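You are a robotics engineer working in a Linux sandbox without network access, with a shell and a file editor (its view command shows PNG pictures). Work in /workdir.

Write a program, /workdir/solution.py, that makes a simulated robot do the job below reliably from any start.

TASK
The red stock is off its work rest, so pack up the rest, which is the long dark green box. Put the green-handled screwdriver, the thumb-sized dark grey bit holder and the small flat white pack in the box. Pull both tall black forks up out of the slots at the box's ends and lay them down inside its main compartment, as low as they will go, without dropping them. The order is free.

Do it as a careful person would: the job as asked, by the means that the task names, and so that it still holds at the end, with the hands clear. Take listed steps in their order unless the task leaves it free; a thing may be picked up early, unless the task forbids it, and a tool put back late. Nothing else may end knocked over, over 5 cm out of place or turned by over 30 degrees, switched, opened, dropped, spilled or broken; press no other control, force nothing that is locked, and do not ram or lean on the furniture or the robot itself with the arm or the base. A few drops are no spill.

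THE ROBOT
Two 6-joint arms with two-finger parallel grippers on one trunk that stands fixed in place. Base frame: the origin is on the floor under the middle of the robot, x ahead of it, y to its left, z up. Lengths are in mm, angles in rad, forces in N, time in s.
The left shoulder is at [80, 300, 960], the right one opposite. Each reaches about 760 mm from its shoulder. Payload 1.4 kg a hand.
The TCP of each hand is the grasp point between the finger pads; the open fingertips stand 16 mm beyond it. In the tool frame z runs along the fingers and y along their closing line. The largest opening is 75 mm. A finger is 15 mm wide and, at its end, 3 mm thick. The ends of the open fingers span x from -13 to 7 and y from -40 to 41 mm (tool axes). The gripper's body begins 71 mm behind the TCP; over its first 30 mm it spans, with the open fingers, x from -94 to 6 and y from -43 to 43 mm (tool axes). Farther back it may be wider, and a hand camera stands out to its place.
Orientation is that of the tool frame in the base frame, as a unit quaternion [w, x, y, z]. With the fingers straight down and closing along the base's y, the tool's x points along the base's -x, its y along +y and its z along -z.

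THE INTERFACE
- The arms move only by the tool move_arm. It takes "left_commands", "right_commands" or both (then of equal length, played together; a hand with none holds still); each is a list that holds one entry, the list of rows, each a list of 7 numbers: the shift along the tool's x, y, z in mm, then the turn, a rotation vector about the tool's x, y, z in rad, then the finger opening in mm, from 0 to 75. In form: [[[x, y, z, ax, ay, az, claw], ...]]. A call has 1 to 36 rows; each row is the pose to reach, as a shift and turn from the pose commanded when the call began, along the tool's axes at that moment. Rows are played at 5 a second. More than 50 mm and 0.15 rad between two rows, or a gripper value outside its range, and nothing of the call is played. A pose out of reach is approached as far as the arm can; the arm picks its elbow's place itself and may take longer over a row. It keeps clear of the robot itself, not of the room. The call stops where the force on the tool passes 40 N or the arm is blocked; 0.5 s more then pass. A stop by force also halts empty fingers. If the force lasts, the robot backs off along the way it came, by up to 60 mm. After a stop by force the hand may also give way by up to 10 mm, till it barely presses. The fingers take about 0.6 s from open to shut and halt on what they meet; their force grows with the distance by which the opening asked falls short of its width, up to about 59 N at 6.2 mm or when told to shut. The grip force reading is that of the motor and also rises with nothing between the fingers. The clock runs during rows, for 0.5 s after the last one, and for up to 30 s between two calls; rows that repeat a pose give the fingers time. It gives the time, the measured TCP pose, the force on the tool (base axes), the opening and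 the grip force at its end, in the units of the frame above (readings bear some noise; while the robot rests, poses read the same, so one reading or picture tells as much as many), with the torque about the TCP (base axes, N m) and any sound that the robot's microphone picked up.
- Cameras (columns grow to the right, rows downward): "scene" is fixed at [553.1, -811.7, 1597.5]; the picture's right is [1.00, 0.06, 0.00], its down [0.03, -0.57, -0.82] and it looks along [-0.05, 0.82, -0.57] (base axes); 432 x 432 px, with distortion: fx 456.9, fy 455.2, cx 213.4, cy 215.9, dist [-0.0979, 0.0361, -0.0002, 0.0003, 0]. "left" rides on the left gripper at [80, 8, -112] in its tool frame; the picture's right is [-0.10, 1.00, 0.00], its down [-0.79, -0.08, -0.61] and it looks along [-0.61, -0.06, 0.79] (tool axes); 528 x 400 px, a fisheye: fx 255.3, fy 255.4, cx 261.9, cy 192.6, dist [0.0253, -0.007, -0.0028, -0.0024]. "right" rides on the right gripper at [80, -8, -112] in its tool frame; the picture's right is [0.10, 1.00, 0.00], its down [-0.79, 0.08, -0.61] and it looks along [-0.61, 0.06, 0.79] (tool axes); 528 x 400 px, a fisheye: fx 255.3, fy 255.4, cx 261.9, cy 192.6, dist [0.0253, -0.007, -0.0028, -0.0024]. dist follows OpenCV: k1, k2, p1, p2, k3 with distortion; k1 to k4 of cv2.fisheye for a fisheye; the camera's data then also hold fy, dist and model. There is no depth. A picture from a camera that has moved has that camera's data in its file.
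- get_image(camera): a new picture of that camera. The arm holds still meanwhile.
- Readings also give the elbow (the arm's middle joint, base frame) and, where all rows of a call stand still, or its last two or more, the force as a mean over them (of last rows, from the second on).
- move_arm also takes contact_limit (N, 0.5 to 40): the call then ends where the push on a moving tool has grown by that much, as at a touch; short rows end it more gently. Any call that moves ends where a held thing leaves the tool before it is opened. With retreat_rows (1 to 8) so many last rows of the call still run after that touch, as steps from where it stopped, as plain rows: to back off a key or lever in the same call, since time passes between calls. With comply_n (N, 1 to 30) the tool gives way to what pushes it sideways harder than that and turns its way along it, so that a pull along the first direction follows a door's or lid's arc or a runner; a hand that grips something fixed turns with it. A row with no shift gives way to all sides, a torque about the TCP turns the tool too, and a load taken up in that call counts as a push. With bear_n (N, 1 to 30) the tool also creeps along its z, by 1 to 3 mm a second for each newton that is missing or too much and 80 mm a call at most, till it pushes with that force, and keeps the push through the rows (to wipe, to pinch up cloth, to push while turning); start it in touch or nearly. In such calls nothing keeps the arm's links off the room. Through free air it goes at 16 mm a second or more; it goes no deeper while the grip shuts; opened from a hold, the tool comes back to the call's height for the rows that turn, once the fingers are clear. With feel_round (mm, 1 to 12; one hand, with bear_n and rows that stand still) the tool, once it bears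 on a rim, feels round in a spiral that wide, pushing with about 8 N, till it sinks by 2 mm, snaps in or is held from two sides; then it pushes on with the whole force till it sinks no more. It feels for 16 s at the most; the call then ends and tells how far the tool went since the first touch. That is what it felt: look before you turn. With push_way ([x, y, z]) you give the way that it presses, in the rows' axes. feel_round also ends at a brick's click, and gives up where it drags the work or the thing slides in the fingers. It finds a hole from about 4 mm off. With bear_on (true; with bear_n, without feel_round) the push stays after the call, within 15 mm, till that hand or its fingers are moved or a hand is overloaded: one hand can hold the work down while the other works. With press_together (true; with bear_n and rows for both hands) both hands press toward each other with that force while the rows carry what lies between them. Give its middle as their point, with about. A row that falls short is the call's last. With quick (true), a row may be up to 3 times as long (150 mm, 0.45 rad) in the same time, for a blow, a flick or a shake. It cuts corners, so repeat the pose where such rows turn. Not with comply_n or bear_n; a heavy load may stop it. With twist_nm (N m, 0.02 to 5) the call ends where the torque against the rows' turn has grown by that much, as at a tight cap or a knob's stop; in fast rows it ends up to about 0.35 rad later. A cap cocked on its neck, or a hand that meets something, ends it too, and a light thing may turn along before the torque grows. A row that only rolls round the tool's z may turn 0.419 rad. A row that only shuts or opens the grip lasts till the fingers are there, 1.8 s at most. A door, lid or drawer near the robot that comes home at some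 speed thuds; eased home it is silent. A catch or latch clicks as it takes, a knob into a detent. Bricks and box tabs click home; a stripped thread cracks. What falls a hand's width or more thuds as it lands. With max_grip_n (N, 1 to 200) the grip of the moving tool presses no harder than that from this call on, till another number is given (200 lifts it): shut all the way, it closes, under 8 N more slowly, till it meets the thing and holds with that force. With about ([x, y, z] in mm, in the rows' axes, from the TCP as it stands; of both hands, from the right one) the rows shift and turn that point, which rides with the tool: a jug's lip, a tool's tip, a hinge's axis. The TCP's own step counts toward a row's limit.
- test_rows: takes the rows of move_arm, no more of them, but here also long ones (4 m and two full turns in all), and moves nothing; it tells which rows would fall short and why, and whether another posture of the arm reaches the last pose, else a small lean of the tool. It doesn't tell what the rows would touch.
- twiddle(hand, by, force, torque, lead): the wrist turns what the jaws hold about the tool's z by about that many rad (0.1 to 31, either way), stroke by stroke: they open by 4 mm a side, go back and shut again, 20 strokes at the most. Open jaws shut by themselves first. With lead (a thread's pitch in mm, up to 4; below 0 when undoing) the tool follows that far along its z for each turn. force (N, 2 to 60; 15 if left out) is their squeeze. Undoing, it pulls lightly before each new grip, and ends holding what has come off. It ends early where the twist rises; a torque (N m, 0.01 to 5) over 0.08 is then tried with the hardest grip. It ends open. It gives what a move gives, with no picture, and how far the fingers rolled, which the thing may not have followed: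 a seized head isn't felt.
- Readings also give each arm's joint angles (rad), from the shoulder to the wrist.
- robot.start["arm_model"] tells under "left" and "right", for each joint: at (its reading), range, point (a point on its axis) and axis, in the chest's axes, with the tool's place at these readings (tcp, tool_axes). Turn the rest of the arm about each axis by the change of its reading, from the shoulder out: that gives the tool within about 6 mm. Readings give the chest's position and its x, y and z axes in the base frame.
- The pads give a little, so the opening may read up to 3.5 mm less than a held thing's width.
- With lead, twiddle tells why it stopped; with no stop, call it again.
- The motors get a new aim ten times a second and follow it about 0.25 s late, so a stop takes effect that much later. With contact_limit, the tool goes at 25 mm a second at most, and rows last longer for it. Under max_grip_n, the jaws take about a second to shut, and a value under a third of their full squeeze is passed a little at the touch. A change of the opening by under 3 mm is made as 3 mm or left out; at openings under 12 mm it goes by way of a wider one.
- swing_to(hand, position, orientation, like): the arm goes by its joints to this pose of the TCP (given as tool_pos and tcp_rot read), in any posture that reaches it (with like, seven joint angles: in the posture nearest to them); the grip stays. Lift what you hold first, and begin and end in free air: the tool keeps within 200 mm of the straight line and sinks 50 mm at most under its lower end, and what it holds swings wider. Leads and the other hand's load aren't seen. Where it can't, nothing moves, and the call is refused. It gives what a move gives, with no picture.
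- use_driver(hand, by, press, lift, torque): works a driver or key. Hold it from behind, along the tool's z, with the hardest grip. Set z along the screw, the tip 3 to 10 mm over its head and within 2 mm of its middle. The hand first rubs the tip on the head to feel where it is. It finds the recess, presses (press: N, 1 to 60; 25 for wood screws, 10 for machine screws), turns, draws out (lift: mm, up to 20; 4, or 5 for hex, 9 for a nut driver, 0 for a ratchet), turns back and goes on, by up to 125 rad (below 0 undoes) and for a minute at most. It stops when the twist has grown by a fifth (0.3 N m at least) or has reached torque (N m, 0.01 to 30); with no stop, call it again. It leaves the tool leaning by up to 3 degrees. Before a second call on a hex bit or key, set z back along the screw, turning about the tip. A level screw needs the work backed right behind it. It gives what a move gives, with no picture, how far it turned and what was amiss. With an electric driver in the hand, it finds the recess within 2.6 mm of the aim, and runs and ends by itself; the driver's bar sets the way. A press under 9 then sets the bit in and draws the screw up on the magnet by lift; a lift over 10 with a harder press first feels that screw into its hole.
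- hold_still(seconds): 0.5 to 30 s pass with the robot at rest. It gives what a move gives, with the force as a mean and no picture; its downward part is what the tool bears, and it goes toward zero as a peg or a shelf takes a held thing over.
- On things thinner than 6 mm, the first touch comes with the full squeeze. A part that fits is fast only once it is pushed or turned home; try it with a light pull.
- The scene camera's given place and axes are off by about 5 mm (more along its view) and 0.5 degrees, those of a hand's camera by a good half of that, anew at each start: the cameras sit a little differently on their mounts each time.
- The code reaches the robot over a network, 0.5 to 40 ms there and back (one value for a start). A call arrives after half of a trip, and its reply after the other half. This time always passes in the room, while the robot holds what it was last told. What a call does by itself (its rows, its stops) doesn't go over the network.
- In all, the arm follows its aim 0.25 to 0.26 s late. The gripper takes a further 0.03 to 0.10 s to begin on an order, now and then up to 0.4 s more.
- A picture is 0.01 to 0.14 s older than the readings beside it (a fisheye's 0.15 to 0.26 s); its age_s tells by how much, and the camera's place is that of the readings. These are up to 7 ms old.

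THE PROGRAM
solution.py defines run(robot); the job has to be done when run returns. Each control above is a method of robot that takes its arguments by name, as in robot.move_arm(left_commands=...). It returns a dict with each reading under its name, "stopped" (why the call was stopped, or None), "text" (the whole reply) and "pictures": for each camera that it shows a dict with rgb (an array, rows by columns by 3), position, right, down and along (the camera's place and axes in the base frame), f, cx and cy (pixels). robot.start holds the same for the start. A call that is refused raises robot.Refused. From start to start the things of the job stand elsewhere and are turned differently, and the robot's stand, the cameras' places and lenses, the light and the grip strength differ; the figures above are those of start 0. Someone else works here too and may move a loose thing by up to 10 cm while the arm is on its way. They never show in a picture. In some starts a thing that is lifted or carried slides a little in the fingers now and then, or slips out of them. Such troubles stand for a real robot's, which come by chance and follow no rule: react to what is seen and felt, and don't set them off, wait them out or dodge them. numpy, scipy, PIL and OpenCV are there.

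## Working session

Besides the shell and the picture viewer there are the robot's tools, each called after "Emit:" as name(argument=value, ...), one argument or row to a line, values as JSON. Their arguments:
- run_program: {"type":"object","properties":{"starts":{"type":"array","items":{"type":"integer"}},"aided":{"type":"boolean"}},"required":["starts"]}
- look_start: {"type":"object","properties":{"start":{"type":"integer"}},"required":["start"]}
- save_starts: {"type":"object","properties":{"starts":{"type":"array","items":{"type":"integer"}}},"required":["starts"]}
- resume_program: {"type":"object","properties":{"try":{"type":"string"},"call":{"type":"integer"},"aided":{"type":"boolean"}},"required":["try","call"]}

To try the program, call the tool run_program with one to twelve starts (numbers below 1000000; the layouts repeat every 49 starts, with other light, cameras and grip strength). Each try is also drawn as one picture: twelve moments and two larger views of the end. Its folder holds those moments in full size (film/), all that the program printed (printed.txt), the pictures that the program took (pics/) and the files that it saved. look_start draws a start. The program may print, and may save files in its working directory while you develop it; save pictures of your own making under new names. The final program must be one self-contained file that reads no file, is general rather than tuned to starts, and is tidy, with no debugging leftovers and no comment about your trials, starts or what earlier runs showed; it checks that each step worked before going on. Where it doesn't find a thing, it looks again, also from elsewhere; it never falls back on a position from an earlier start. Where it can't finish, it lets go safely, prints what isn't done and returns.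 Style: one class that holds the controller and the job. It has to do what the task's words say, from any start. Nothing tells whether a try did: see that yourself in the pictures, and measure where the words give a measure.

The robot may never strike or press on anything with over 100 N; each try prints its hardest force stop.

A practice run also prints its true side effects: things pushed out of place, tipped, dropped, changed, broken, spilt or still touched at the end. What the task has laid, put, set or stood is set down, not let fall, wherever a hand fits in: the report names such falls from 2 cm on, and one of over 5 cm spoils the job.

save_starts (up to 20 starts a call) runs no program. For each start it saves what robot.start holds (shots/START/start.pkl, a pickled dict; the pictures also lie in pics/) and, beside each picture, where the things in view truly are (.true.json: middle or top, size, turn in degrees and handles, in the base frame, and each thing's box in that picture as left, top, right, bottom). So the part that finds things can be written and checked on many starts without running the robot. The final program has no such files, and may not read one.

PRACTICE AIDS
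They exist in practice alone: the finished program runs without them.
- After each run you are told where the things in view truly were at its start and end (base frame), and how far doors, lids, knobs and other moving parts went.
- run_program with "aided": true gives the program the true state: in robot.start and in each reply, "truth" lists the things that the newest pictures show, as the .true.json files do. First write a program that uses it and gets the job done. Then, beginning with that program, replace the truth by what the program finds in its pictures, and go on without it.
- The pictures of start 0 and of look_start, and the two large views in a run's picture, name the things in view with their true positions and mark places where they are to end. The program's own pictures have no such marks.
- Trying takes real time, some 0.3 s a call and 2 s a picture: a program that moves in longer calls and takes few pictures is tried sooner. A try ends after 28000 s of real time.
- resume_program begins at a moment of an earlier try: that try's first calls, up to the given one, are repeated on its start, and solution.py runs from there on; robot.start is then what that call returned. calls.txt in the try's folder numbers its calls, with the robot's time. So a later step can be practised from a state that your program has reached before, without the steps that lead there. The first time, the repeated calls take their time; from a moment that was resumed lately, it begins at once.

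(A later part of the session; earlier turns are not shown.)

View /workdir/runs/014_start14/film.png

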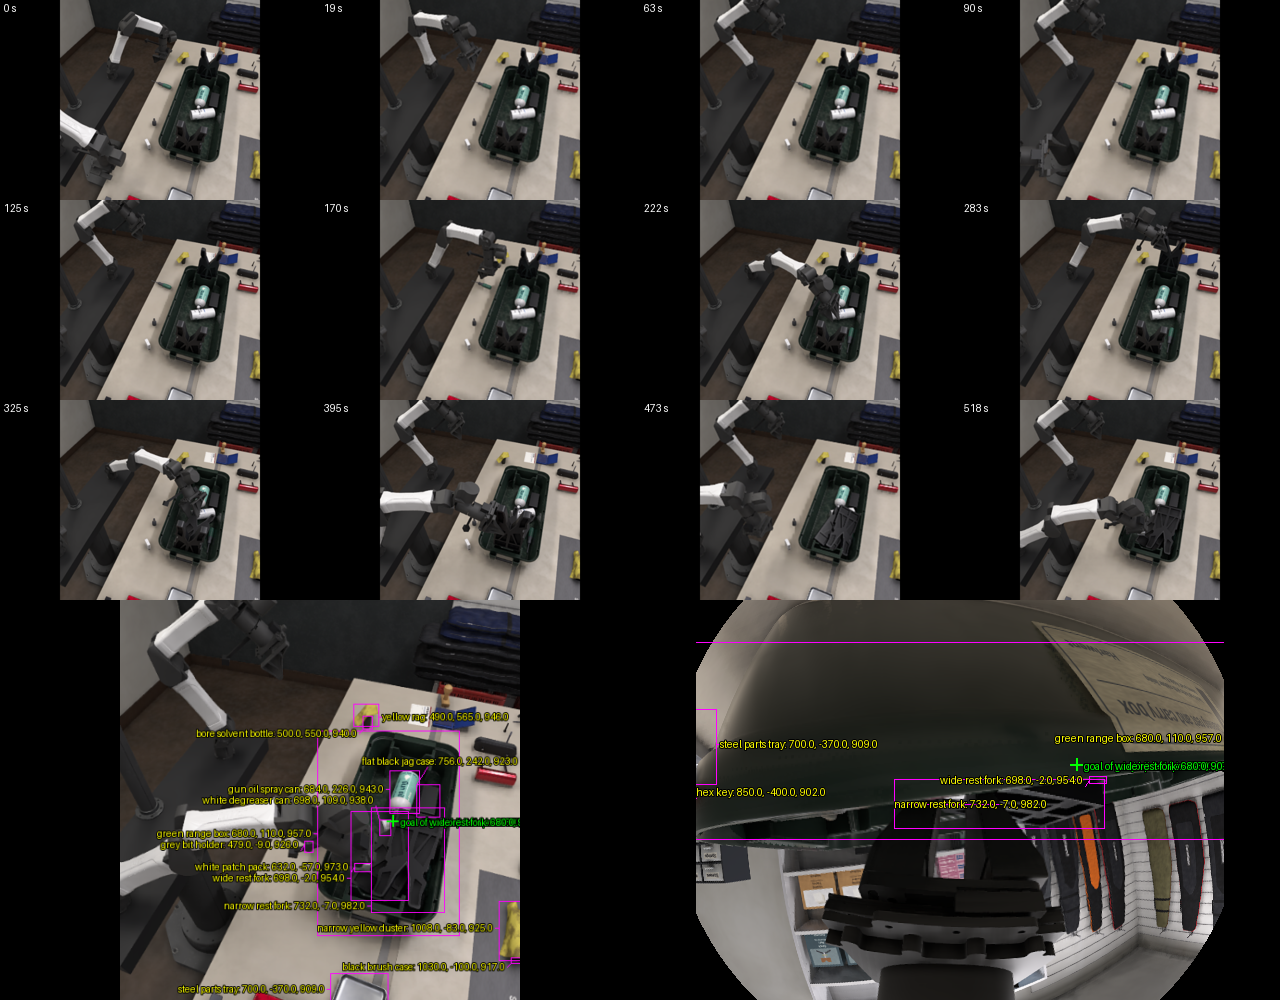

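```bash
cd /workdir; grep -v "hold_still\|get_image\|foil\|bit holder\|patch pack\|cap  " runs/014_start14/printed.txt | awk '/# item screw/{f=1} f' | sed 's/ q \[[^]]*\]//; s/.foot_top_z.*//' | cut -c1-150 | sed -n 18,175p
```

```text
 74  196s l n 3 at [-258.7  176.3   88.4] F [-2.2, -0.2, -2.4] w 22.7 28.8  
 75  196s l n 3 at [-260.6  175.4  101.3] F [-1.9, 0.3, -4.3] w 22.7 28.5  
 76  209s l n 22 at [  1.6 -96.8 100. ] F [-5.9, 3.7, -1.2] w 22.7 28.3  
   # check box 0.5782747603833865 [-0.2  0.3  0.   0.   0.  -0. ]
 80  215s l n 4 at [  3.5 -98.8  93.2] F [-3.0, 1.0, -0.8] w 22.7 28.6  
 81  217s l n 5 at [   5.5 -101.    78.3] F [0.7, -1.0, 1.2] w 22.7 28.4  
 82  218s l n 4 at [   6.5 -103.7   60.1] F [1.2, -1.1, 0.6] w 22.7 28.7  
 83  218s l n 3 at [   0.4 -104.9   42.5] F [7.8, -3.6, 0.8] w 22.7 27.4  
 84  219s l n 3 at [ -1.4 -99.7  38.2] F [2.8, -1.7, -0.4] w 22.7 27.8  
 87  222s l n 2 at [  -1.1 -101.3   47.1] F [-11.7, 4.3, -2.2] w 26.9 0.1  
 88  222s l n 3 at [  -0.8 -100.7   47.1] F [-5.3, 2.4, -1.1] w 38.7 0.0  
 89  223s l n 4 at [ -8.9 -99.7  51.1] F [7.8, -3.7, 0.7] w 38.7 0.1  
 90  227s l n 4 at [-12.3 -97.7  60. ] F [-0.8, -0.1, -2.8] w 38.7 0.0  
 91  228s l n 4 at [-11.5 -95.   81.3] F [4.3, -2.2, -0.3] w 38.7 0.2  
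 92  229s l n 3 at [-11.4 -93.2  94.6] F [12.6, -5.6, 2.2] w 38.7 0.1  
 93  230s l n 3 at [ -8.3 -90.6 103.8] F [-3.5, 1.3, -2.2] w 38.7 0.0  
   = green hex driver     [  93. -133.   23.] {'yaw': 174.0, 'tilt': 92, 
   = green range box      [680. 110. 957.] {'yaw': -90.0, 'tilt': 0, 
   = white degreaser can  [18. -3. 38.] {'yaw': -64.0, 'tilt': 90, 
   = oil spray button     [ 0. 36. 42.] {'now': -0.0}
   = gun oil spray can    [  4. 116.  42.] {'yaw': -3.0, 'tilt': 90, 
   # release wide fork left 1.0 -84.74127117857327 [  4.8 144.4  39.1  21.8  23.5   4.   -3.8  19.8  -4.8] [[  20.  -110.    52.9]]
   # release wide fork left -1.0 -281.96356593739534 [  1.5 122.4  42.   -2.6  18.4   4.9  -6.7  15.2 -21.3] [[-10.  -95.   57.5]]
 97  278s l n 3 at [ -7.4 -89.5 102. ] F [4.8, -2.0, 0.8] w 59.8 0.0  
 98  289s l n 19 at [-98.7 254.2 246.9] F [4.7, 0.6, 2.5] w 59.8 0.0  
   # slot 0.47540983606557374 [-0.   0.7 -0.2 -0.  -0.   0. ]
101  292s l n 5 at [-90.  255.9 239.9] F [-7.8, -1.9, -6.0] w 59.8 0.0  
102  294s l n 5 at [-74.7 253.5 227.1] F [-4.9, -1.0, -2.4] w 59.8 0.0  
103  295s l n 4 at [-64.5 253.2 221.8] F [-5.0, -1.1, -2.4] w 59.8 0.1  
104  296s l n 4 at [-54.4 254.3 215.3] F [-6.1, -0.6, -2.6] w 59.8 0.0  
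105  297s l n 4 at [-45.2 252.4 208.7] F [0.1, 0.7, 2.5] w 59.8 0.0  
106  298s l n 4 at [-41.8 252.1 191.9] F [-4.8, -0.8, -1.9] w 59.8 0.1  
107  298s l n 2 at [-40.2 253.9 193.8] F [0.1, 0.4, 1.6] w 59.8 0.0  
108  299s l n 3 at [-40.3 252.5 193.4] F [-3.7, 0.7, -0.6] w 24.6 59.8  
109  301s l n 4 at [-39.2 253.  204.1] F [-6.2, -0.4, -4.4] w 24.6 59.9  
110  302s l n 4 at [-39.8 252.5 218.5] F [1.1, 0.2, -1.1] w 24.6 60.7  
111  303s l n 4 at [-39.3 252.7 230.2] F [-6.9, -1.3, -5.7] w 24.6 60.4  
112  305s l n 4 at [-39.4 252.  241.4] F [-7.5, -1.1, -7.6] w 24.6 59.8  
113  306s l n 4 at [-39.8 252.9 254.8] F [-6.8, -0.9, -6.3] w 24.6 59.7  
114  307s l n 4 at [-40.1 254.  267.7] F [-6.9, -2.1, -7.0] w 24.6 60.2  
   # held 0.5391304347826087 [-1.3  0.2 -2.1  0.   0.1 -0.2]
   # release wide fork left 1.0 -84.66374489707347 [  4.6 159.8  25.9  42.8  23.9   4.    2.3  16.5  -8.4] [[  20.  -110.    52.9]]
   # release wide fork left -1.0 -684.7533637607294 [  1.6 123.1  42.    8.1  19.7   4.   -5.3  -2.1  -2.6] [[-10.  -95.   57.5]]
118  352s l n 15 at [-21.5 -58.4 151.9] F [2.0, -0.8, 1.5] w 24.6 60.1  
   # check box 0.5077519379844961 [ 0.  -0.6  0.   0.   0.   0. ]
122  355s l n 3 at [-16.8 -60.9 138.2] F [-1.1, 0.3, 0.3] w 24.6 60.2  
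123  356s l n 3 at [-11.9 -66.6 126.4] F [3.2, -2.0, 0.8] w 24.6 60.1  
124  357s l n 3 at [ -8.3 -69.5 111.1] F [-7.6, 1.9, -3.7] w 24.6 60.4  
125  358s l n 4 at [ -4.5 -75.6 113.8] F [-0.1, 1.3, -1.6] w 24.6 59.7  
126  360s l n 4 at [ -6.  -83.1  97.8] F [-3.1, 1.8, -0.7] w 24.6 60.2  
127  362s l n 2 at [ -4.8 -80.8  98. ] F [-2.7, 1.4, -0.1] w 24.6 60.0  
   = green range box      [680. 110. 957.] {'yaw': -90.0, 'tilt': 0, 
   = narrow rest fork     [  -2. -259.  165.] {'yaw': -90.0, 'tilt': 0, 
   = wide rest fork       [  33. -111.   76.] {'yaw': -33.0, 'tilt': 73, 
131  367s l n 4 at [ -4.9 -81.   99.1] F [-7.2, 1.8, -0.6] w 24.6 60.3  
132  370s l n 5 at [ -9.1 -78.7  96. ] F [0.6, -0.9, 1.2] w 25.4 2.2  
133  372s l n 4 at [-19.8 -75.9  87.3] F [-8.5, 2.3, -2.7] w 37.4 0.1  
134  373s l n 4 at [-19.4 -75.3  88.4] F [-9.5, 2.3, -3.3] w 50.6 0.3  
135  375s l n 4 at [-21.3 -74.3  94.3] F [-9.5, 2.6, -3.1] w 62.6 0.1  
136  376s l n 4 at [-22.4 -75.1 101.8] F [-8.6, 2.9, -3.6] w 74.6 0.1  
   = green range box      [680. 110. 957.] {'yaw': -90.0, 'tilt': 0, 
   = narrow rest fork     [  -2. -259.  165.] {'yaw': -90.0, 'tilt': 0, 
   = wide rest fork       [  15. -118.   54.] {'yaw': -103.0, 'tilt': 74, 
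140  378s l n 3 at [-27.4 -69.3  93.5] F [9.6, -3.2, 1.0] w 74.6 0.0  
141  379s l n 5 at [-35.5 -66.8 112.2] F [-1.2, -0.2, -0.9] w 74.6 0.0  
142  383s l n 4 at [-38.2 -67.2 129.7] F [-1.9, -0.2, -2.4] w 74.6 0.0  
143  384s l n 3 at [-39.2 -66.4 144.7] F [5.4, -2.1, 1.2] w 74.6 0.1  
144  384s l n 3 at [-43.1 -64.3 143.4] F [3.7, -0.5, -1.8] w 74.6 0.1  
145  385s l n 4 at [-46.3 -62.2 158.8] F [7.7, -1.6, 1.9] w 74.6 0.0  
   = green hex driver     [  93. -133.   23.] {'yaw': 174.0, 'tilt': 92, 
   = green range box      [680. 110. 957.] {'yaw': -90.0, 'tilt': 0, 
   = narrow rest fork     [  -2. -259.  165.] {'yaw': -90.0, 'tilt': 0, 
   = wide rest fork       [  15. -118.   54.] {'yaw': -103.0, 'tilt': 74, 
   = white degreaser can  [19. -3. 38.] {'yaw': -64.0, 'tilt': 90, 
   = oil spray button     [ 0. 36. 43.] {'now': -0.0}
   = gun oil spray can    [  4. 116.  43.] {'yaw': -3.0, 'tilt': 90, 
149  401s l n 21 at [-432.3  280.2  267.9] F [2.6, -1.1, 2.4] w 74.6 0.2  
   # release narrow fork right 1.0 -121.8231918645839 [  2.  104.1  33.2   7.6  25.3  13.1  20.7  21.2  22.9] [[ -10.  -115.    78.1]]
   # release narrow fork right -1.0 -118.78808331641066 [  3.7 101.5  35.1  17.7  27.3   4.   -7.4  17.5   3.1] [[ 10.  -85.   86.9]]
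150  442s r n 3 at [-416.8 -497.7  261.7] F [-0.4, -0.7, 0.6] w 60.0 0.2  
151  448s r n 17 at [ -97.7 -260.6  206.8] F [0.3, 0.2, 0.6] w 60.0 0.1  
   # slot 0.417910447761194 [-0.1 -0.6 -1.   0.   0.  -0. ]
154  451s r n 4 at [ -88.3 -259.5  195.4] F [-4.8, -0.8, -2.3] w 60.0 0.1  
155  451s r n 4 at [ -75.9 -261.2  192.4] F [-4.8, -1.6, -1.6] w 60.0 0.1  
156  452s r n 3 at [ -65.  -261.2  189.4] F [-6.0, -1.3, -2.5] w 60.0 0.0  
157  453s r n 4 at [ -54.8 -260.1  184. ] F [-4.8, -1.0, -1.6] w 60.0 0.0  
158  455s r n 4 at [ -47.4 -261.6  174.8] F [-0.5, -0.1, 0.8] w 60.0 0.1  
159  456s r n 4 at [ -42.2 -259.7  162.6] F [-4.4, -2.7, -1.9] w 60.0 0.1  
160  457s r n 4 at [ -37.8 -260.7  149. ] F [-4.7, -0.7, -2.5] w 60.0 0.1  
161  459s r n 3 at [ -36.2 -261.6  150.4] F [-2.0, -0.2, 0.5] w 24.8 59.9  
162  461s r n 4 at [ -36.1 -261.5  159.3] F [-3.1, -1.1, -3.7] w 24.8 59.7  
163  463s r n 4 at [ -35.8 -261.4  172.2] F [-1.8, -0.4, -3.2] w 24.8 59.9  
164  465s r n 4 at [ -35.7 -261.4  182.5] F [0.7, -0.6, -3.9] w 24.8 59.9  
165  467s r n 4 at [ -35.4 -262.2  198.5] F [6.4, 4.6, -0.2] w 24.8 60.0  
166  468s r n 4 at [ -37.2 -260.   214. ] F [-1.8, -1.3, -3.5] w 24.8 59.8  
167  469s r n 4 at [ -38.5 -262.3  238. ] F [-4.8, -2.0, -4.1] w 24.8 59.6  
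   # held 0.3695652173913043 [-4.7  0.1 -1.8 -0.1  0.1 -0.3]
   # release narrow fork right 1.0 -219.90376100715798 [  2.   40.   25.1 -17.8  16.4   4.   13.   -0.2  -4.4] [[ -10.  -115.    78.1]]
   # release narrow fork right -1.0 -119.1074291596019 [ 3.4 79.9 22.  -7.8 26.9  4.  -6.6 16.5  5.8] [[ 10.  -85.   86.9]]
171  510s r n 21 at [-30.9 -82.3 180.1] F [0.2, 0.5, 0.0] w 24.8 60.0  
   # check box 0.6496350364963503 [-0.2 -0.8 -0.   0.   0.   0. ]
175  515s r n 4 at [-24.5 -80.3 164.6] F [-5.9, -2.5, -2.3] w 24.8 60.1  
176  516s r n 3 at [-18.2 -82.5 159. ] F [-5.5, -2.3, -1.8] w 24.8 60.0  
177  518s r n 4 at [-12.  -84.  148.5] F [-1.8, -1.4, -0.5] w 24.8 60.7  
178  519s r n 4 at [ -8.6 -88.1 138.4] F [-2.4, -0.8, -0.5] w 24.8 59.8  
179  521s r n 6 at [ -8.3 -92.9 124.4] F [0.6, -0.6, -1.0] w 24.8 60.0  
   = green range box      [680. 110. 957.] {'yaw': -90.0, 'tilt': 0, 
   = narrow rest fork     [ 25. -98. 110.] {'yaw': 152.0, 'tilt': 106, 
   = wide rest fork       [  15. -118.   53.] {'yaw': -93.0, 'tilt': 76, 
183  527s r n 4 at [-12.1 -94.6 113.7] F [-1.9, -0.8, -1.8] w 24.8 60.2  
184  530s r n 3 at [-15.5 -94.7 114.9] F [-3.6, -1.6, -2.4] w 25.0 1.2  
185  532s r n 3 at [-17.2 -92.  128.3] F [-1.8, -1.3, -1.9] w 37.1 0.0  
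186  533s r n 5 at [-21.4 -94.  130.2] F [-5.9, -2.2, -0.6] w 49.9 0.0  
187  534s r n 5 at [-24.6 -92.8 119.7] F [-6.6, -3.1, -2.2] w 62.7 0.1  
188  535s r n 4 at [-28.2 -92.9 119.1] F [-7.4, -2.3, -2.0] w 75.0 0.0  
   = green range box      [680. 110. 957.] {'yaw': -90.0, 'tilt': 0, 
   = narrow rest fork     [  48. -114.   66.] {'yaw': 152.0, 'tilt': 99, 
   = wide rest fork       [   7. -116.   54.] {'yaw': -28.0, 'tilt': 85, 
192  538s r n 3 at [-32. -98. 111.] F [6.7, 2.8, 0.8] w 75.0 0.0  
193  540s r n 5 at [ -39.6 -101.9  131.7] F [7.8, 3.4, 3.1] w 75.0 0.1  
194  545s r n 4 at [ -43.7 -105.2  150.3] F [-5.4, -1.9, -2.1] w 75.0 0.2  
195  546s r n 3 at [ -47.1 -107.7  153.7] F [-7.3, -2.3, -3.0] w 75.0 0.2  
196  547s r n 4 at [ -51.2 -109.   165.4] F [-7.0, -3.5, -5.0] w 75.0 0.1  
197  548s r n 4 at [ -52.9 -112.4  174.5] F [-2.1, -1.0, -3.0] w 75.0 0.0  
   = green hex driver     [  94. -133.   23.] {'yaw': 176.0, 'tilt': 92, 
   = green range box      [680. 110. 957.] {'yaw': -90.0, 'tilt': 0, 
   = narrow rest fork     [  48. -114.   66.] {'yaw': 152.0, 'tilt': 99, 
   = wide rest fork       [   7. -116.   54.] {'yaw': -28.0, 'tilt': 85, 
   = white degreaser can  [18. -2. 38.] {'yaw': -63.0, 'tilt': 90, 
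   = oil spray button     [ 0. 36. 43.] {'now': -0.0}
   = gun oil spray can    [  4. 116.  43.] {'yaw': -3.0, 'tilt': 90, 
202  559s r n 19 at [-202.8 -176.6  158.4] F [4.9, 3.3, 2.1] w 75.0 0.1  
203  562s r n 18 at [-266.6 -241.3  159.3] F [3.1, 2.1, 2.4] w 75.0 0.2  
206  567s r n 19 at [-308.7 -262.   144. ] F [2.5, 2.1, 2.7] w 75.0 0.1  
207  570s r n 18 at [-270.8 -270.6  157.6] F [-1.7, 1.4, -2.5] w 75.0 0.0  
   # refine pack 0.8269230769230769 [ 5.1  4.  -0.3  0.  -0.  -0.9]
   # item pack right -11.71038172021813 [ -64.5   37.    16.8    6.9  -66.6 -165.2    9.3   12.7    4.5    1.   -17.9]
210  582s r n 3 at [-270.3 -270.8  158.2] F [-0.4, 0.7, -2.4] w 40.0 0.0  
211  589s r n 12 at [-204.3 -245.   106.2] F [-4.0, -3.3, -3.6] w 40.0 0.0  
   # refine pack 0.6538461538461539 [ 6.8  0.3 -0.4  0.  -0.   0.3]
214  592s r n 4 at [-204.9 -241.5   89.4] F [1.4, 1.2, 1.9] w 40.0 0.0  
215  593s r n 3 at [-201.9 -242.9   78.6] F [-1.1, -0.8, -0.5] w 40.0 0.0  
216  594s r n 3 at [-200.2 -244.8   69.6] F [1.0, 1.5, 2.0] w 40.0 0.0  
217  595s r n 4 at [-198.7 -245.4   58.1] F [-1.9, -1.6, 0.7] w 40.0 0.1  
218  596s r n 4 at [-198.  -246.    45.4] F [-0.6, 2.1, 1.0] w 40.0 0.1  
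219  599s r n 3 at [-197.9 -246.6   43. ] F [-2.0, -1.5, -0.3] w 13.1 26.6  
220  603s r n 4 at [-200.5 -246.1   49.5] F [0.5, -0.5, -2.9] w 13.1 26.4  
221  605s r n 5 at [-202.6 -243.7   68.8] F [0.8, -0.3, -2.0] w 13.1 26.5  
222  607s r n 3 at [-204.4 -240.    79.6] F [2.3, 0.8, -1.7] w 13.1 26.3  
223  609s r n 3 at [-207.9 -238.8   93.2] F [-2.9, -3.2, -3.2] w 13.1 26.3  
224  610s r n 3 at [-211.7 -236.6  102.6] F [-3.9, -2.9, -3.2] w 13.1 26.2  
225  612s r n 3 at [-213.7 -234.3  112. ] F [-3.4, -3.5, -2.6] w 13.1 26.9  
226  614s r n 4 at [-216.5 -232.5  120.7] F [-4.5, -5.4, -4.7] w 13.1 26.5  
227  627s r n 12 at [ -81.  -188.5  150. ] F [-5.5, -1.2, -2.1] w 13.1 26.5  
   # check box 0.6157407407407407 [-0.1  0.2 -0.   0.   0.  -0. ]
231  632s r n 5 at [ -78.3 -186.9  125.8] F [-2.4, -1.6, -1.0] w 13.1 26.8  
232  634s r n 3 at [ -80.4 -183.7  118.9] F [9.5, 2.4, 5.4] w 13.1 26.0  
233  637s r n 4 at [ -80.8 -182.4  109.5] F [-2.5, -1.2, 0.9] w 13.1 26.2  
```

```bash
cd /workdir; ls; wc -l src/*.py dev/*.py; cat build.sh
```

```text
build.sh
dev
pics
runs
shots
solution.py
src
start0
view
   133 src/base.py
   250 src/ctrl.py
   180 src/edges.py
   185 src/forks.py
    50 src/hands.py
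    64 src/items.py
   130 src/model.py
   159 src/see.py
    46 dev/al.py
    88 dev/ba.py
    44 dev/basic.py
    66 dev/cal.py
    42 dev/common.py
    58 dev/debug.py
    13 dev/dq.py
    33 dev/errfit.py
    32 dev/exp1.py
    53 dev/exp2.py
    27 dev/exp3.py
    48 dev/exp4.py
    62 dev/exp5.py
    38 dev/explore1.py
    17 dev/explore2.py
    16 dev/explore3.py
    28 dev/fit2d.py
    51 dev/geo.py
    36 dev/kin.py
    13 dev/lag.py
    23 dev/lag2.py
  1151 dev/lib.py
    24 dev/mfit.py
    39 dev/mfit2.py
    21 dev/mock.py
    27 dev/mockrun.py
    27 dev/ov.py
    21 dev/replay.py
    70 dev/study.py
    13 dev/t1.py
     6 dev/t10.py
    13 dev/t11.py
    14 dev/t12.py
    13 dev/t13.py
    20 dev/t14.py
    15 dev/t15.py
    21 dev/t16.py
    11 dev/t17.py
    22 dev/t18.py
    44 dev/t19.py
    10 dev/t2.py
    26 dev/t20.py
    27 dev/t21.py
     9 dev/t22.py
    24 dev/t23.py
    15 dev/t24.py
    15 dev/t25.py
    21 dev/t26.py
    16 dev/t27.py
    20 dev/t28.py
    11 dev/t29.py
    10 dev/t3.py
    10 dev/t30.py
    15 dev/t31.py
    11 dev/t4.py
    11 dev/t5.py
     8 dev/t6.py
    10 dev/t7.py
     7 dev/t8.py
     5 dev/t9.py
    23 dev/tri.py
  3861 total
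#!/bin/bash
# ./build.sh [dev/expN.py]: without an argument builds the final program
cd /workdir
P="src/base.py src/model.py src/edges.py src/ctrl.py src/see.py"
for f in src/hands.py src/forks.py src/items.py src/job.py; do [ -f $f ] && P="$P $f"; done
cat $P > dev/lib.py
if [ -n "$1" ]; then cat dev/lib.py dev/debug.py $1 > solution.py; else cat dev/lib.py src/run.py > solution.py; fi
```

```bash
cd /workdir; cat src/base.py src/model.py
```

```text
import itertools

import cv2
import numpy as np
from scipy import ndimage
from scipy.spatial.transform import Rotation

SIDE = {'left': 1, 'right': -1}
OTHER = {'left': 'right', 'right': 'left'}
JOINTS = [0, 1, 3, 4, 5, 6]
RANGE = np.array([[-2.583, 3.019], [-1.536, 2.059], [0.035, 3.054],
                  [-1.536, 1.536], [0.035, 3.107], [-2.059, 2.059]])
UPPER, FORE, BEND = 264.0, np.hypot(245, 60), np.arctan2(60, 245)
DEG = np.pi / 180
BENCH = 900.0


def shift(x=0.0, y=0.0, z=0.0):
    """Translations as 4 x 4 matrices; like all helpers here it takes arrays too."""
    p = np.stack(np.broadcast_arrays(x, y, z), -1)
    T = np.tile(np.eye(4), p.shape[:-1] + (1, 1))
    T[..., :3, 3] = p
    return T


def turn(axis, angle):
    i, j = {'x': (1, 2), 'y': (2, 0), 'z': (0, 1)}[axis]
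    T = np.tile(np.eye(4), np.shape(angle) + (1, 1))
    T[..., i, i] = T[..., j, j] = np.cos(angle)
    T[..., j, i], T[..., i, j] = np.sin(angle), -np.sin(angle)
    return T


def from_twist(v):
    """A pose from a shift and a rotation vector."""
    v = np.asarray(v, float)
    T = shift(v[..., 0], v[..., 1], v[..., 2])
    T[..., :3, :3] = Rotation.from_rotvec(v[..., 3:].reshape(-1, 3)).as_matrix().reshape(T[..., :3, :3].shape)
    return T


def to_twist(T):
    spin = Rotation.from_matrix(T[..., :3, :3].reshape(-1, 3, 3)).as_rotvec()
    return np.concatenate([T[..., :3, 3], spin.reshape(T[..., :3, 3].shape)], -1)


def apply(T, points):
    return np.asarray(points) @ np.swapaxes(T[..., :3, :3], -1, -2) + T[..., None, :3, 3]


def unit(v):
    return v / np.maximum(np.linalg.norm(v, axis=-1, keepdims=True), 1e-9)


inv = np.linalg.inv
DOWN = turn('y', np.pi)


def links(side, q):
    """Frames of upper arm, forearm, wrist and tool for the six joint angles."""
    q = np.moveaxis(np.asarray(q, float), -1, 0)
    upper = shift(60, 300 * side, 960) @ turn('z', -side * q[0]) @ shift(20) @ turn('y', q[1])
    fore = upper @ shift(z=UPPER) @ turn('y', q[2] - np.pi / 2)
    wrist = fore @ shift(245, 0, 60) @ turn('y', q[3] - np.pi / 2)
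    tool = wrist @ shift(z=-74) @ turn('x', side * (q[4] - np.pi / 2)) @ turn('z', side * q[5])
    return upper, fore, wrist, tool @ DOWN @ shift(44, 0, 166.3)


def fk(side, q):
    return links(side, q)[-1]


def ik(side, T):
    """Joint angles for tool poses; where the arm is too short, the elbow comes out overstretched."""
    W = shift(-60, -300 * side, -960) @ T @ shift(-44, 0, -166.3) @ DOWN
    yaw = np.arctan2(W[..., 1, 3], W[..., 0, 3])
    W = turn('z', -yaw) @ W
    swing = np.arcsin(np.clip(-W[..., 1, 2], -1, 1))
    pitch = np.arctan2(W[..., 0, 2], W[..., 2, 2])
    roll = np.arctan2(W[..., 1, 0], W[..., 1, 1])
    r, z = W[..., 0, 3] - 20 + 74 * np.sin(pitch), W[..., 2, 3] + 74 * np.cos(pitch)
    c = (r * r + z * z - UPPER ** 2 - FORE ** 2) / (2 * UPPER * FORE)
    elbow = np.arccos(np.clip(c, -1, 1)) - np.sqrt(np.maximum(c - 1, 0))
    lean = np.arctan2(r, z) - np.arctan2(FORE * np.sin(elbow), UPPER + FORE * np.cos(elbow))
    nod = (pitch - lean - elbow - BEND + 2 * np.pi) % (2 * np.pi) - np.pi
    return np.stack([-side * yaw, lean, elbow + BEND, nod, np.pi / 2 + side * swing, side * roll], -1)


def project(picture, points):
    """Pixels of points given in the camera's frame."""
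    k = picture['dist']
    x, y, z = np.moveaxis(points, -1, 0)
    if picture['model'] == 'fisheye':
        r = np.maximum(np.hypot(x, y), 1e-9)
        a = np.arctan2(r, z)
        gain = a * np.polyval([k[3], k[2], k[1], k[0], 1], a * a) / r
    else:
        z = np.maximum(z, 1e-3)
        gain = np.polyval([k[1], k[0], 1], np.minimum((x * x + y * y) / z ** 2, 2)) / z
    return np.stack([picture['f'] * gain * x + picture['cx'], picture['fy'] * gain * y + picture['cy']], -1)


def unproject(picture, pixels):
    """Unit rays of pixels in the camera's frame."""
    k = picture['dist']
    xy = (np.asarray(pixels, float) - [picture['cx'], picture['cy']]) / [picture['f'], picture['fy']]
    d = a = np.maximum(np.linalg.norm(xy, axis=-1, keepdims=True), 1e-9)
    fisheye = picture['model'] == 'fisheye'
    for _ in range(8):
        a = d / np.polyval([k[3], k[2], k[1], k[0], 1] if fisheye else [k[1], k[0], 1], a * a)
    a = a if fisheye else np.arctan(a)
    return np.concatenate([xy / d * np.sin(a), np.cos(a)], -1)


def between(A, B, count):
    """Poses on the straight way from A to B, both included."""
    t = np.linspace(0, 1, count).reshape((-1,) + (1,) * (np.broadcast(A, B).ndim - 1))
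    return A @ from_twist(t * to_twist(inv(A) @ B))


def search(score, low, high, size=240, rounds=14):
    """The parameters within bounds that score best, by differential evolution, and their score."""
    rng = np.random.default_rng(0)
    low, high = np.array(low, float), np.array(high, float)
    tried = rng.uniform(low, high, (4 * size, len(low)))
    scores = score(tried)
    for _ in range(rounds):
        keep = np.argsort(-scores)[:size // 8]
        tried, scores = tried[keep], scores[keep]
        a, b, c = (tried[rng.integers(n, size=size)] for n in (len(keep) // 2, len(keep), len(keep)))
        new = np.clip(a + 0.8 * (b - c) + rng.normal(size=a.shape) * (high - low) / 100, low, high)
        tried, scores = np.r_[tried, new], np.r_[scores, score(new)]
    return tried[scores.argmax()], scores.max()


def along(corners, step=10.0, closed=True):
    """Points at even steps along a polygon or polyline."""
    c = np.asarray(corners, float)
    ends = zip(c, np.roll(c, -1, 0) if closed else c[1:])
    return np.concatenate([np.linspace(a, b, int(np.linalg.norm(b - a) / step) + 1, endpoint=False)
                           for a, b in ends] + [c[-1:]] * (not closed))


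def rounded(x, y, half_x, half_y, radius):
    """Signed distance from a rectangle with round corners."""
    a, b = abs(x) - half_x + radius, abs(y) - half_y + radius
    return np.hypot(np.maximum(a, 0), np.maximum(b, 0)) + np.minimum(np.maximum(a, b), 0) - radius


def block_distance(T, half, points):
    d = abs((points - T[:3, 3]) @ T[:3, :3]) - half
    return np.linalg.norm(np.maximum(d, 0), axis=-1) + np.minimum(d.max(-1), 0)


# The hand in the tool frame. A finger's y is counted from its pad.
FINGER = np.concatenate([
    along([(7, 0, 16), (-13, 0, 16), (-55, 0, -45), (-80, 0, -64), (7, 0, -66)], 14),
    along([(7, 3, 16), (-13, 3, 16), (-55, 12, -45), (-80, 12, -66), (-40, 20, -66), (7, 26, -66)], 10),
    along([(-13, 3, 16), (-30, 22, -66)], 12, False)])
PALM = np.concatenate([along([(7, 43, z), (-94, 43, z), (-94, -43, z), (7, -43, z)], 18) for z in (-71, -101)])
BALLS = [(3, x, 0, -114, 13) for x in range(0, 70, 16)] + [(3, 85, 0, -117, 21)]
BALLS += [(3, -44, 0, z, 33) for z in (-120, -145, -170)]
BALLS += [(2, 0, 0, 0, 46), (2, 0, 0, -45, 44), (2, 45, 0, -74, 40), (2, 75, 0, -74, 40)]
BALLS += [(1, x, 0, 60, 40) for x in range(20, 220, 40)] + [(0, 0, 0, z, 45) for z in range(60, 290, 50)]
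BALLS = np.array(BALLS, float)


def hand_parts(opening):
    """Points of the palm and of the two fingers."""
    half = np.multiply.outer(opening, [0, 0.5, 0])[..., None, :]
    return [PALM + 0 * half, FINGER + half, (FINGER + half) * [1, -1, 1]]


# The box about the middle of its base: x across, y along it.
FLOOR, LEDGE, RIM = 12.0, 98.0, 115.0


def box_height(x, y):
    inner = rounded(x, y, 98, 258, 22)
    height = np.interp(inner, [0, 18, 27, 27.1], [FLOOR, LEDGE, LEDGE, RIM])
    holder = (abs(x + 5) < 65) & ((y < -240) | (y > 233))
    ribs = (abs(abs(x + 5) - 61) < 4) & ((y < -226) | (y > 195))
    height = np.where(holder | ribs, np.maximum(height, 103), height)
    handles = (abs(x) < 62) & (abs(y) < 310)
    return np.where(rounded(x, y, 133, 292, 50) < 0, height, RIM * handles)


# Half outlines of the forks: across, and up from the foot.
FORK_THICK, FORK_MIDDLE, FORK_WEIGHT, PULL = 25.0, 100.0, 1.3, 80.0
FORKS = {
    'wide fork': [(54, 0), (56, 55), (55, 150), (46, 170), (52, 185), (55, 218), (36, 218), (23, 171), (0, 131)],
    'narrow fork': [(54, 0), (56, 55), (52, 112), (47, 116), (47, 140), (39, 146), (39, 158), (51, 169), (47, 195),
                    (52, 225), (50, 231), (25, 231), (17, 172), (0, 135)]}


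def edge_grasp(up, out, dip):
    """The tool's pose in a fork's frame when it reaches in over the near edge and holds the fork by its faces."""
    return shift(-out, 0, up) @ turn('y', dip - np.pi / 2) @ DOWN


def tilted(pose, way, angle):
    """A lying fork's pose with its near edge raised about its far edge."""
    return pose @ shift(55, way * FORK_THICK / 2) @ turn('z', way * angle) @ shift(-55, -way * FORK_THICK / 2)


# The cans that are kept in the box: radius along their length.
CANS = {'degreaser': [(-62, 26), (62, 26)],
        'oil can': [(-69, 30.5), (46, 30.5), (58, 25), (65, 12), (71, 10), (72, 7), (87, 7)]}

# The small things about their middles.
SCREWDRIVER = [(-40, 8), (-36, 11.5), (-15, 12.5), (12, 11), (30, 7.5), (40, 9), (48, 7), (50, 2.5), (102, 2.5)]
BIT_HOLDER = [(-20, 10.5), (11, 10.5), (13, 5), (32, 5)]
PACK = np.array([18.0, 7.0, 25.0])
# Where each may be held along its length, and put across and along the box. The screwdriver needs the open
# middle, where the forks will slope over it; the others fit beside the near wall.
STOWING = {'screwdriver': [(-22, 10), (-45, 35), (-110, -75)], 'bit holder': [(-8, 6), (-85, -45), (-210, 190)],
           'pack': [(-17, 17), (-85, -45), (-210, 190)]}

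CELL = 2.5
GRID = np.stack(np.meshgrid(np.arange(-200, 200, CELL), np.arange(-370, 370, CELL), indexing='ij'), -1)
BOX_HEIGHTS = box_height(*np.moveaxis(GRID, -1, 0))
LEVELS = CELL * np.arange(76)
UNDER_RIM = (abs(GRID[..., :1]) > 106 + 0.2 * LEVELS) & (LEVELS < 90)


def distance_field(heights):
    solid = (LEVELS < heights[..., None]) & ~UNDER_RIM
    steps = ndimage.distance_transform_edt(~solid) - ndimage.distance_transform_edt(solid) + solid - 0.5
    return (CELL * steps).astype(np.float32)


def field_distance(field, points):
    cell = (points - [*GRID[0, 0], 0]) / CELL
    inside = np.clip(cell, 0, np.array(field.shape) - 1)
    d = ndimage.map_coordinates(field, np.moveaxis(inside, -1, 0), order=1)
    return np.hypot(np.maximum(d, 0), CELL * np.linalg.norm(cell - inside, axis=-1)) + np.minimum(d, 0)


def cells(points):
    """Where points of the box frame lie on the grid."""
    index = np.clip(np.round((points[..., :2] - GRID[0, 0]) / CELL), 0, np.array(GRID.shape[:2]) - 1)
    return tuple(np.moveaxis(index.astype(int), -1, 0))


def height_map(things):
    """The heights in and round the box with things lying in it."""
    heights = BOX_HEIGHTS.copy()
    for name, pose in things.items():
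        points = apply(pose, SHAPES[name]['dense'])
        np.maximum.at(heights, cells(points), points[:, 2])
    return heights


PARKED = np.array([-25, -25, 85, 80, 90, 0]) * DEG
SLOTS = {'wide fork': shift(-2, 253, 50), 'narrow fork': shift(-2, -260, 50)}
PULLS = {'wide fork': 'left', 'narrow fork': 'right'}
POSTURES = np.array([[8, 2, 91, 78, 90, 0], [7, -12, 97, 60, 84, 77], [44, 25, 48, 70, 115, 7],
                     [28, -12, 97, 60, 96, -77], [-29, -10, 94, 48, 38, -17]]) * DEG


def fitness(clear, slack):
    """Zero for a pose with room to spare and joints well within their range, far below for one that is ruled out."""
    return 2 * np.minimum(clear - 9, 0) + 12 * np.minimum(clear - 4, 0) + np.minimum(slack - 5, 0) + 6 * np.minimum(slack - 1, 0)
```

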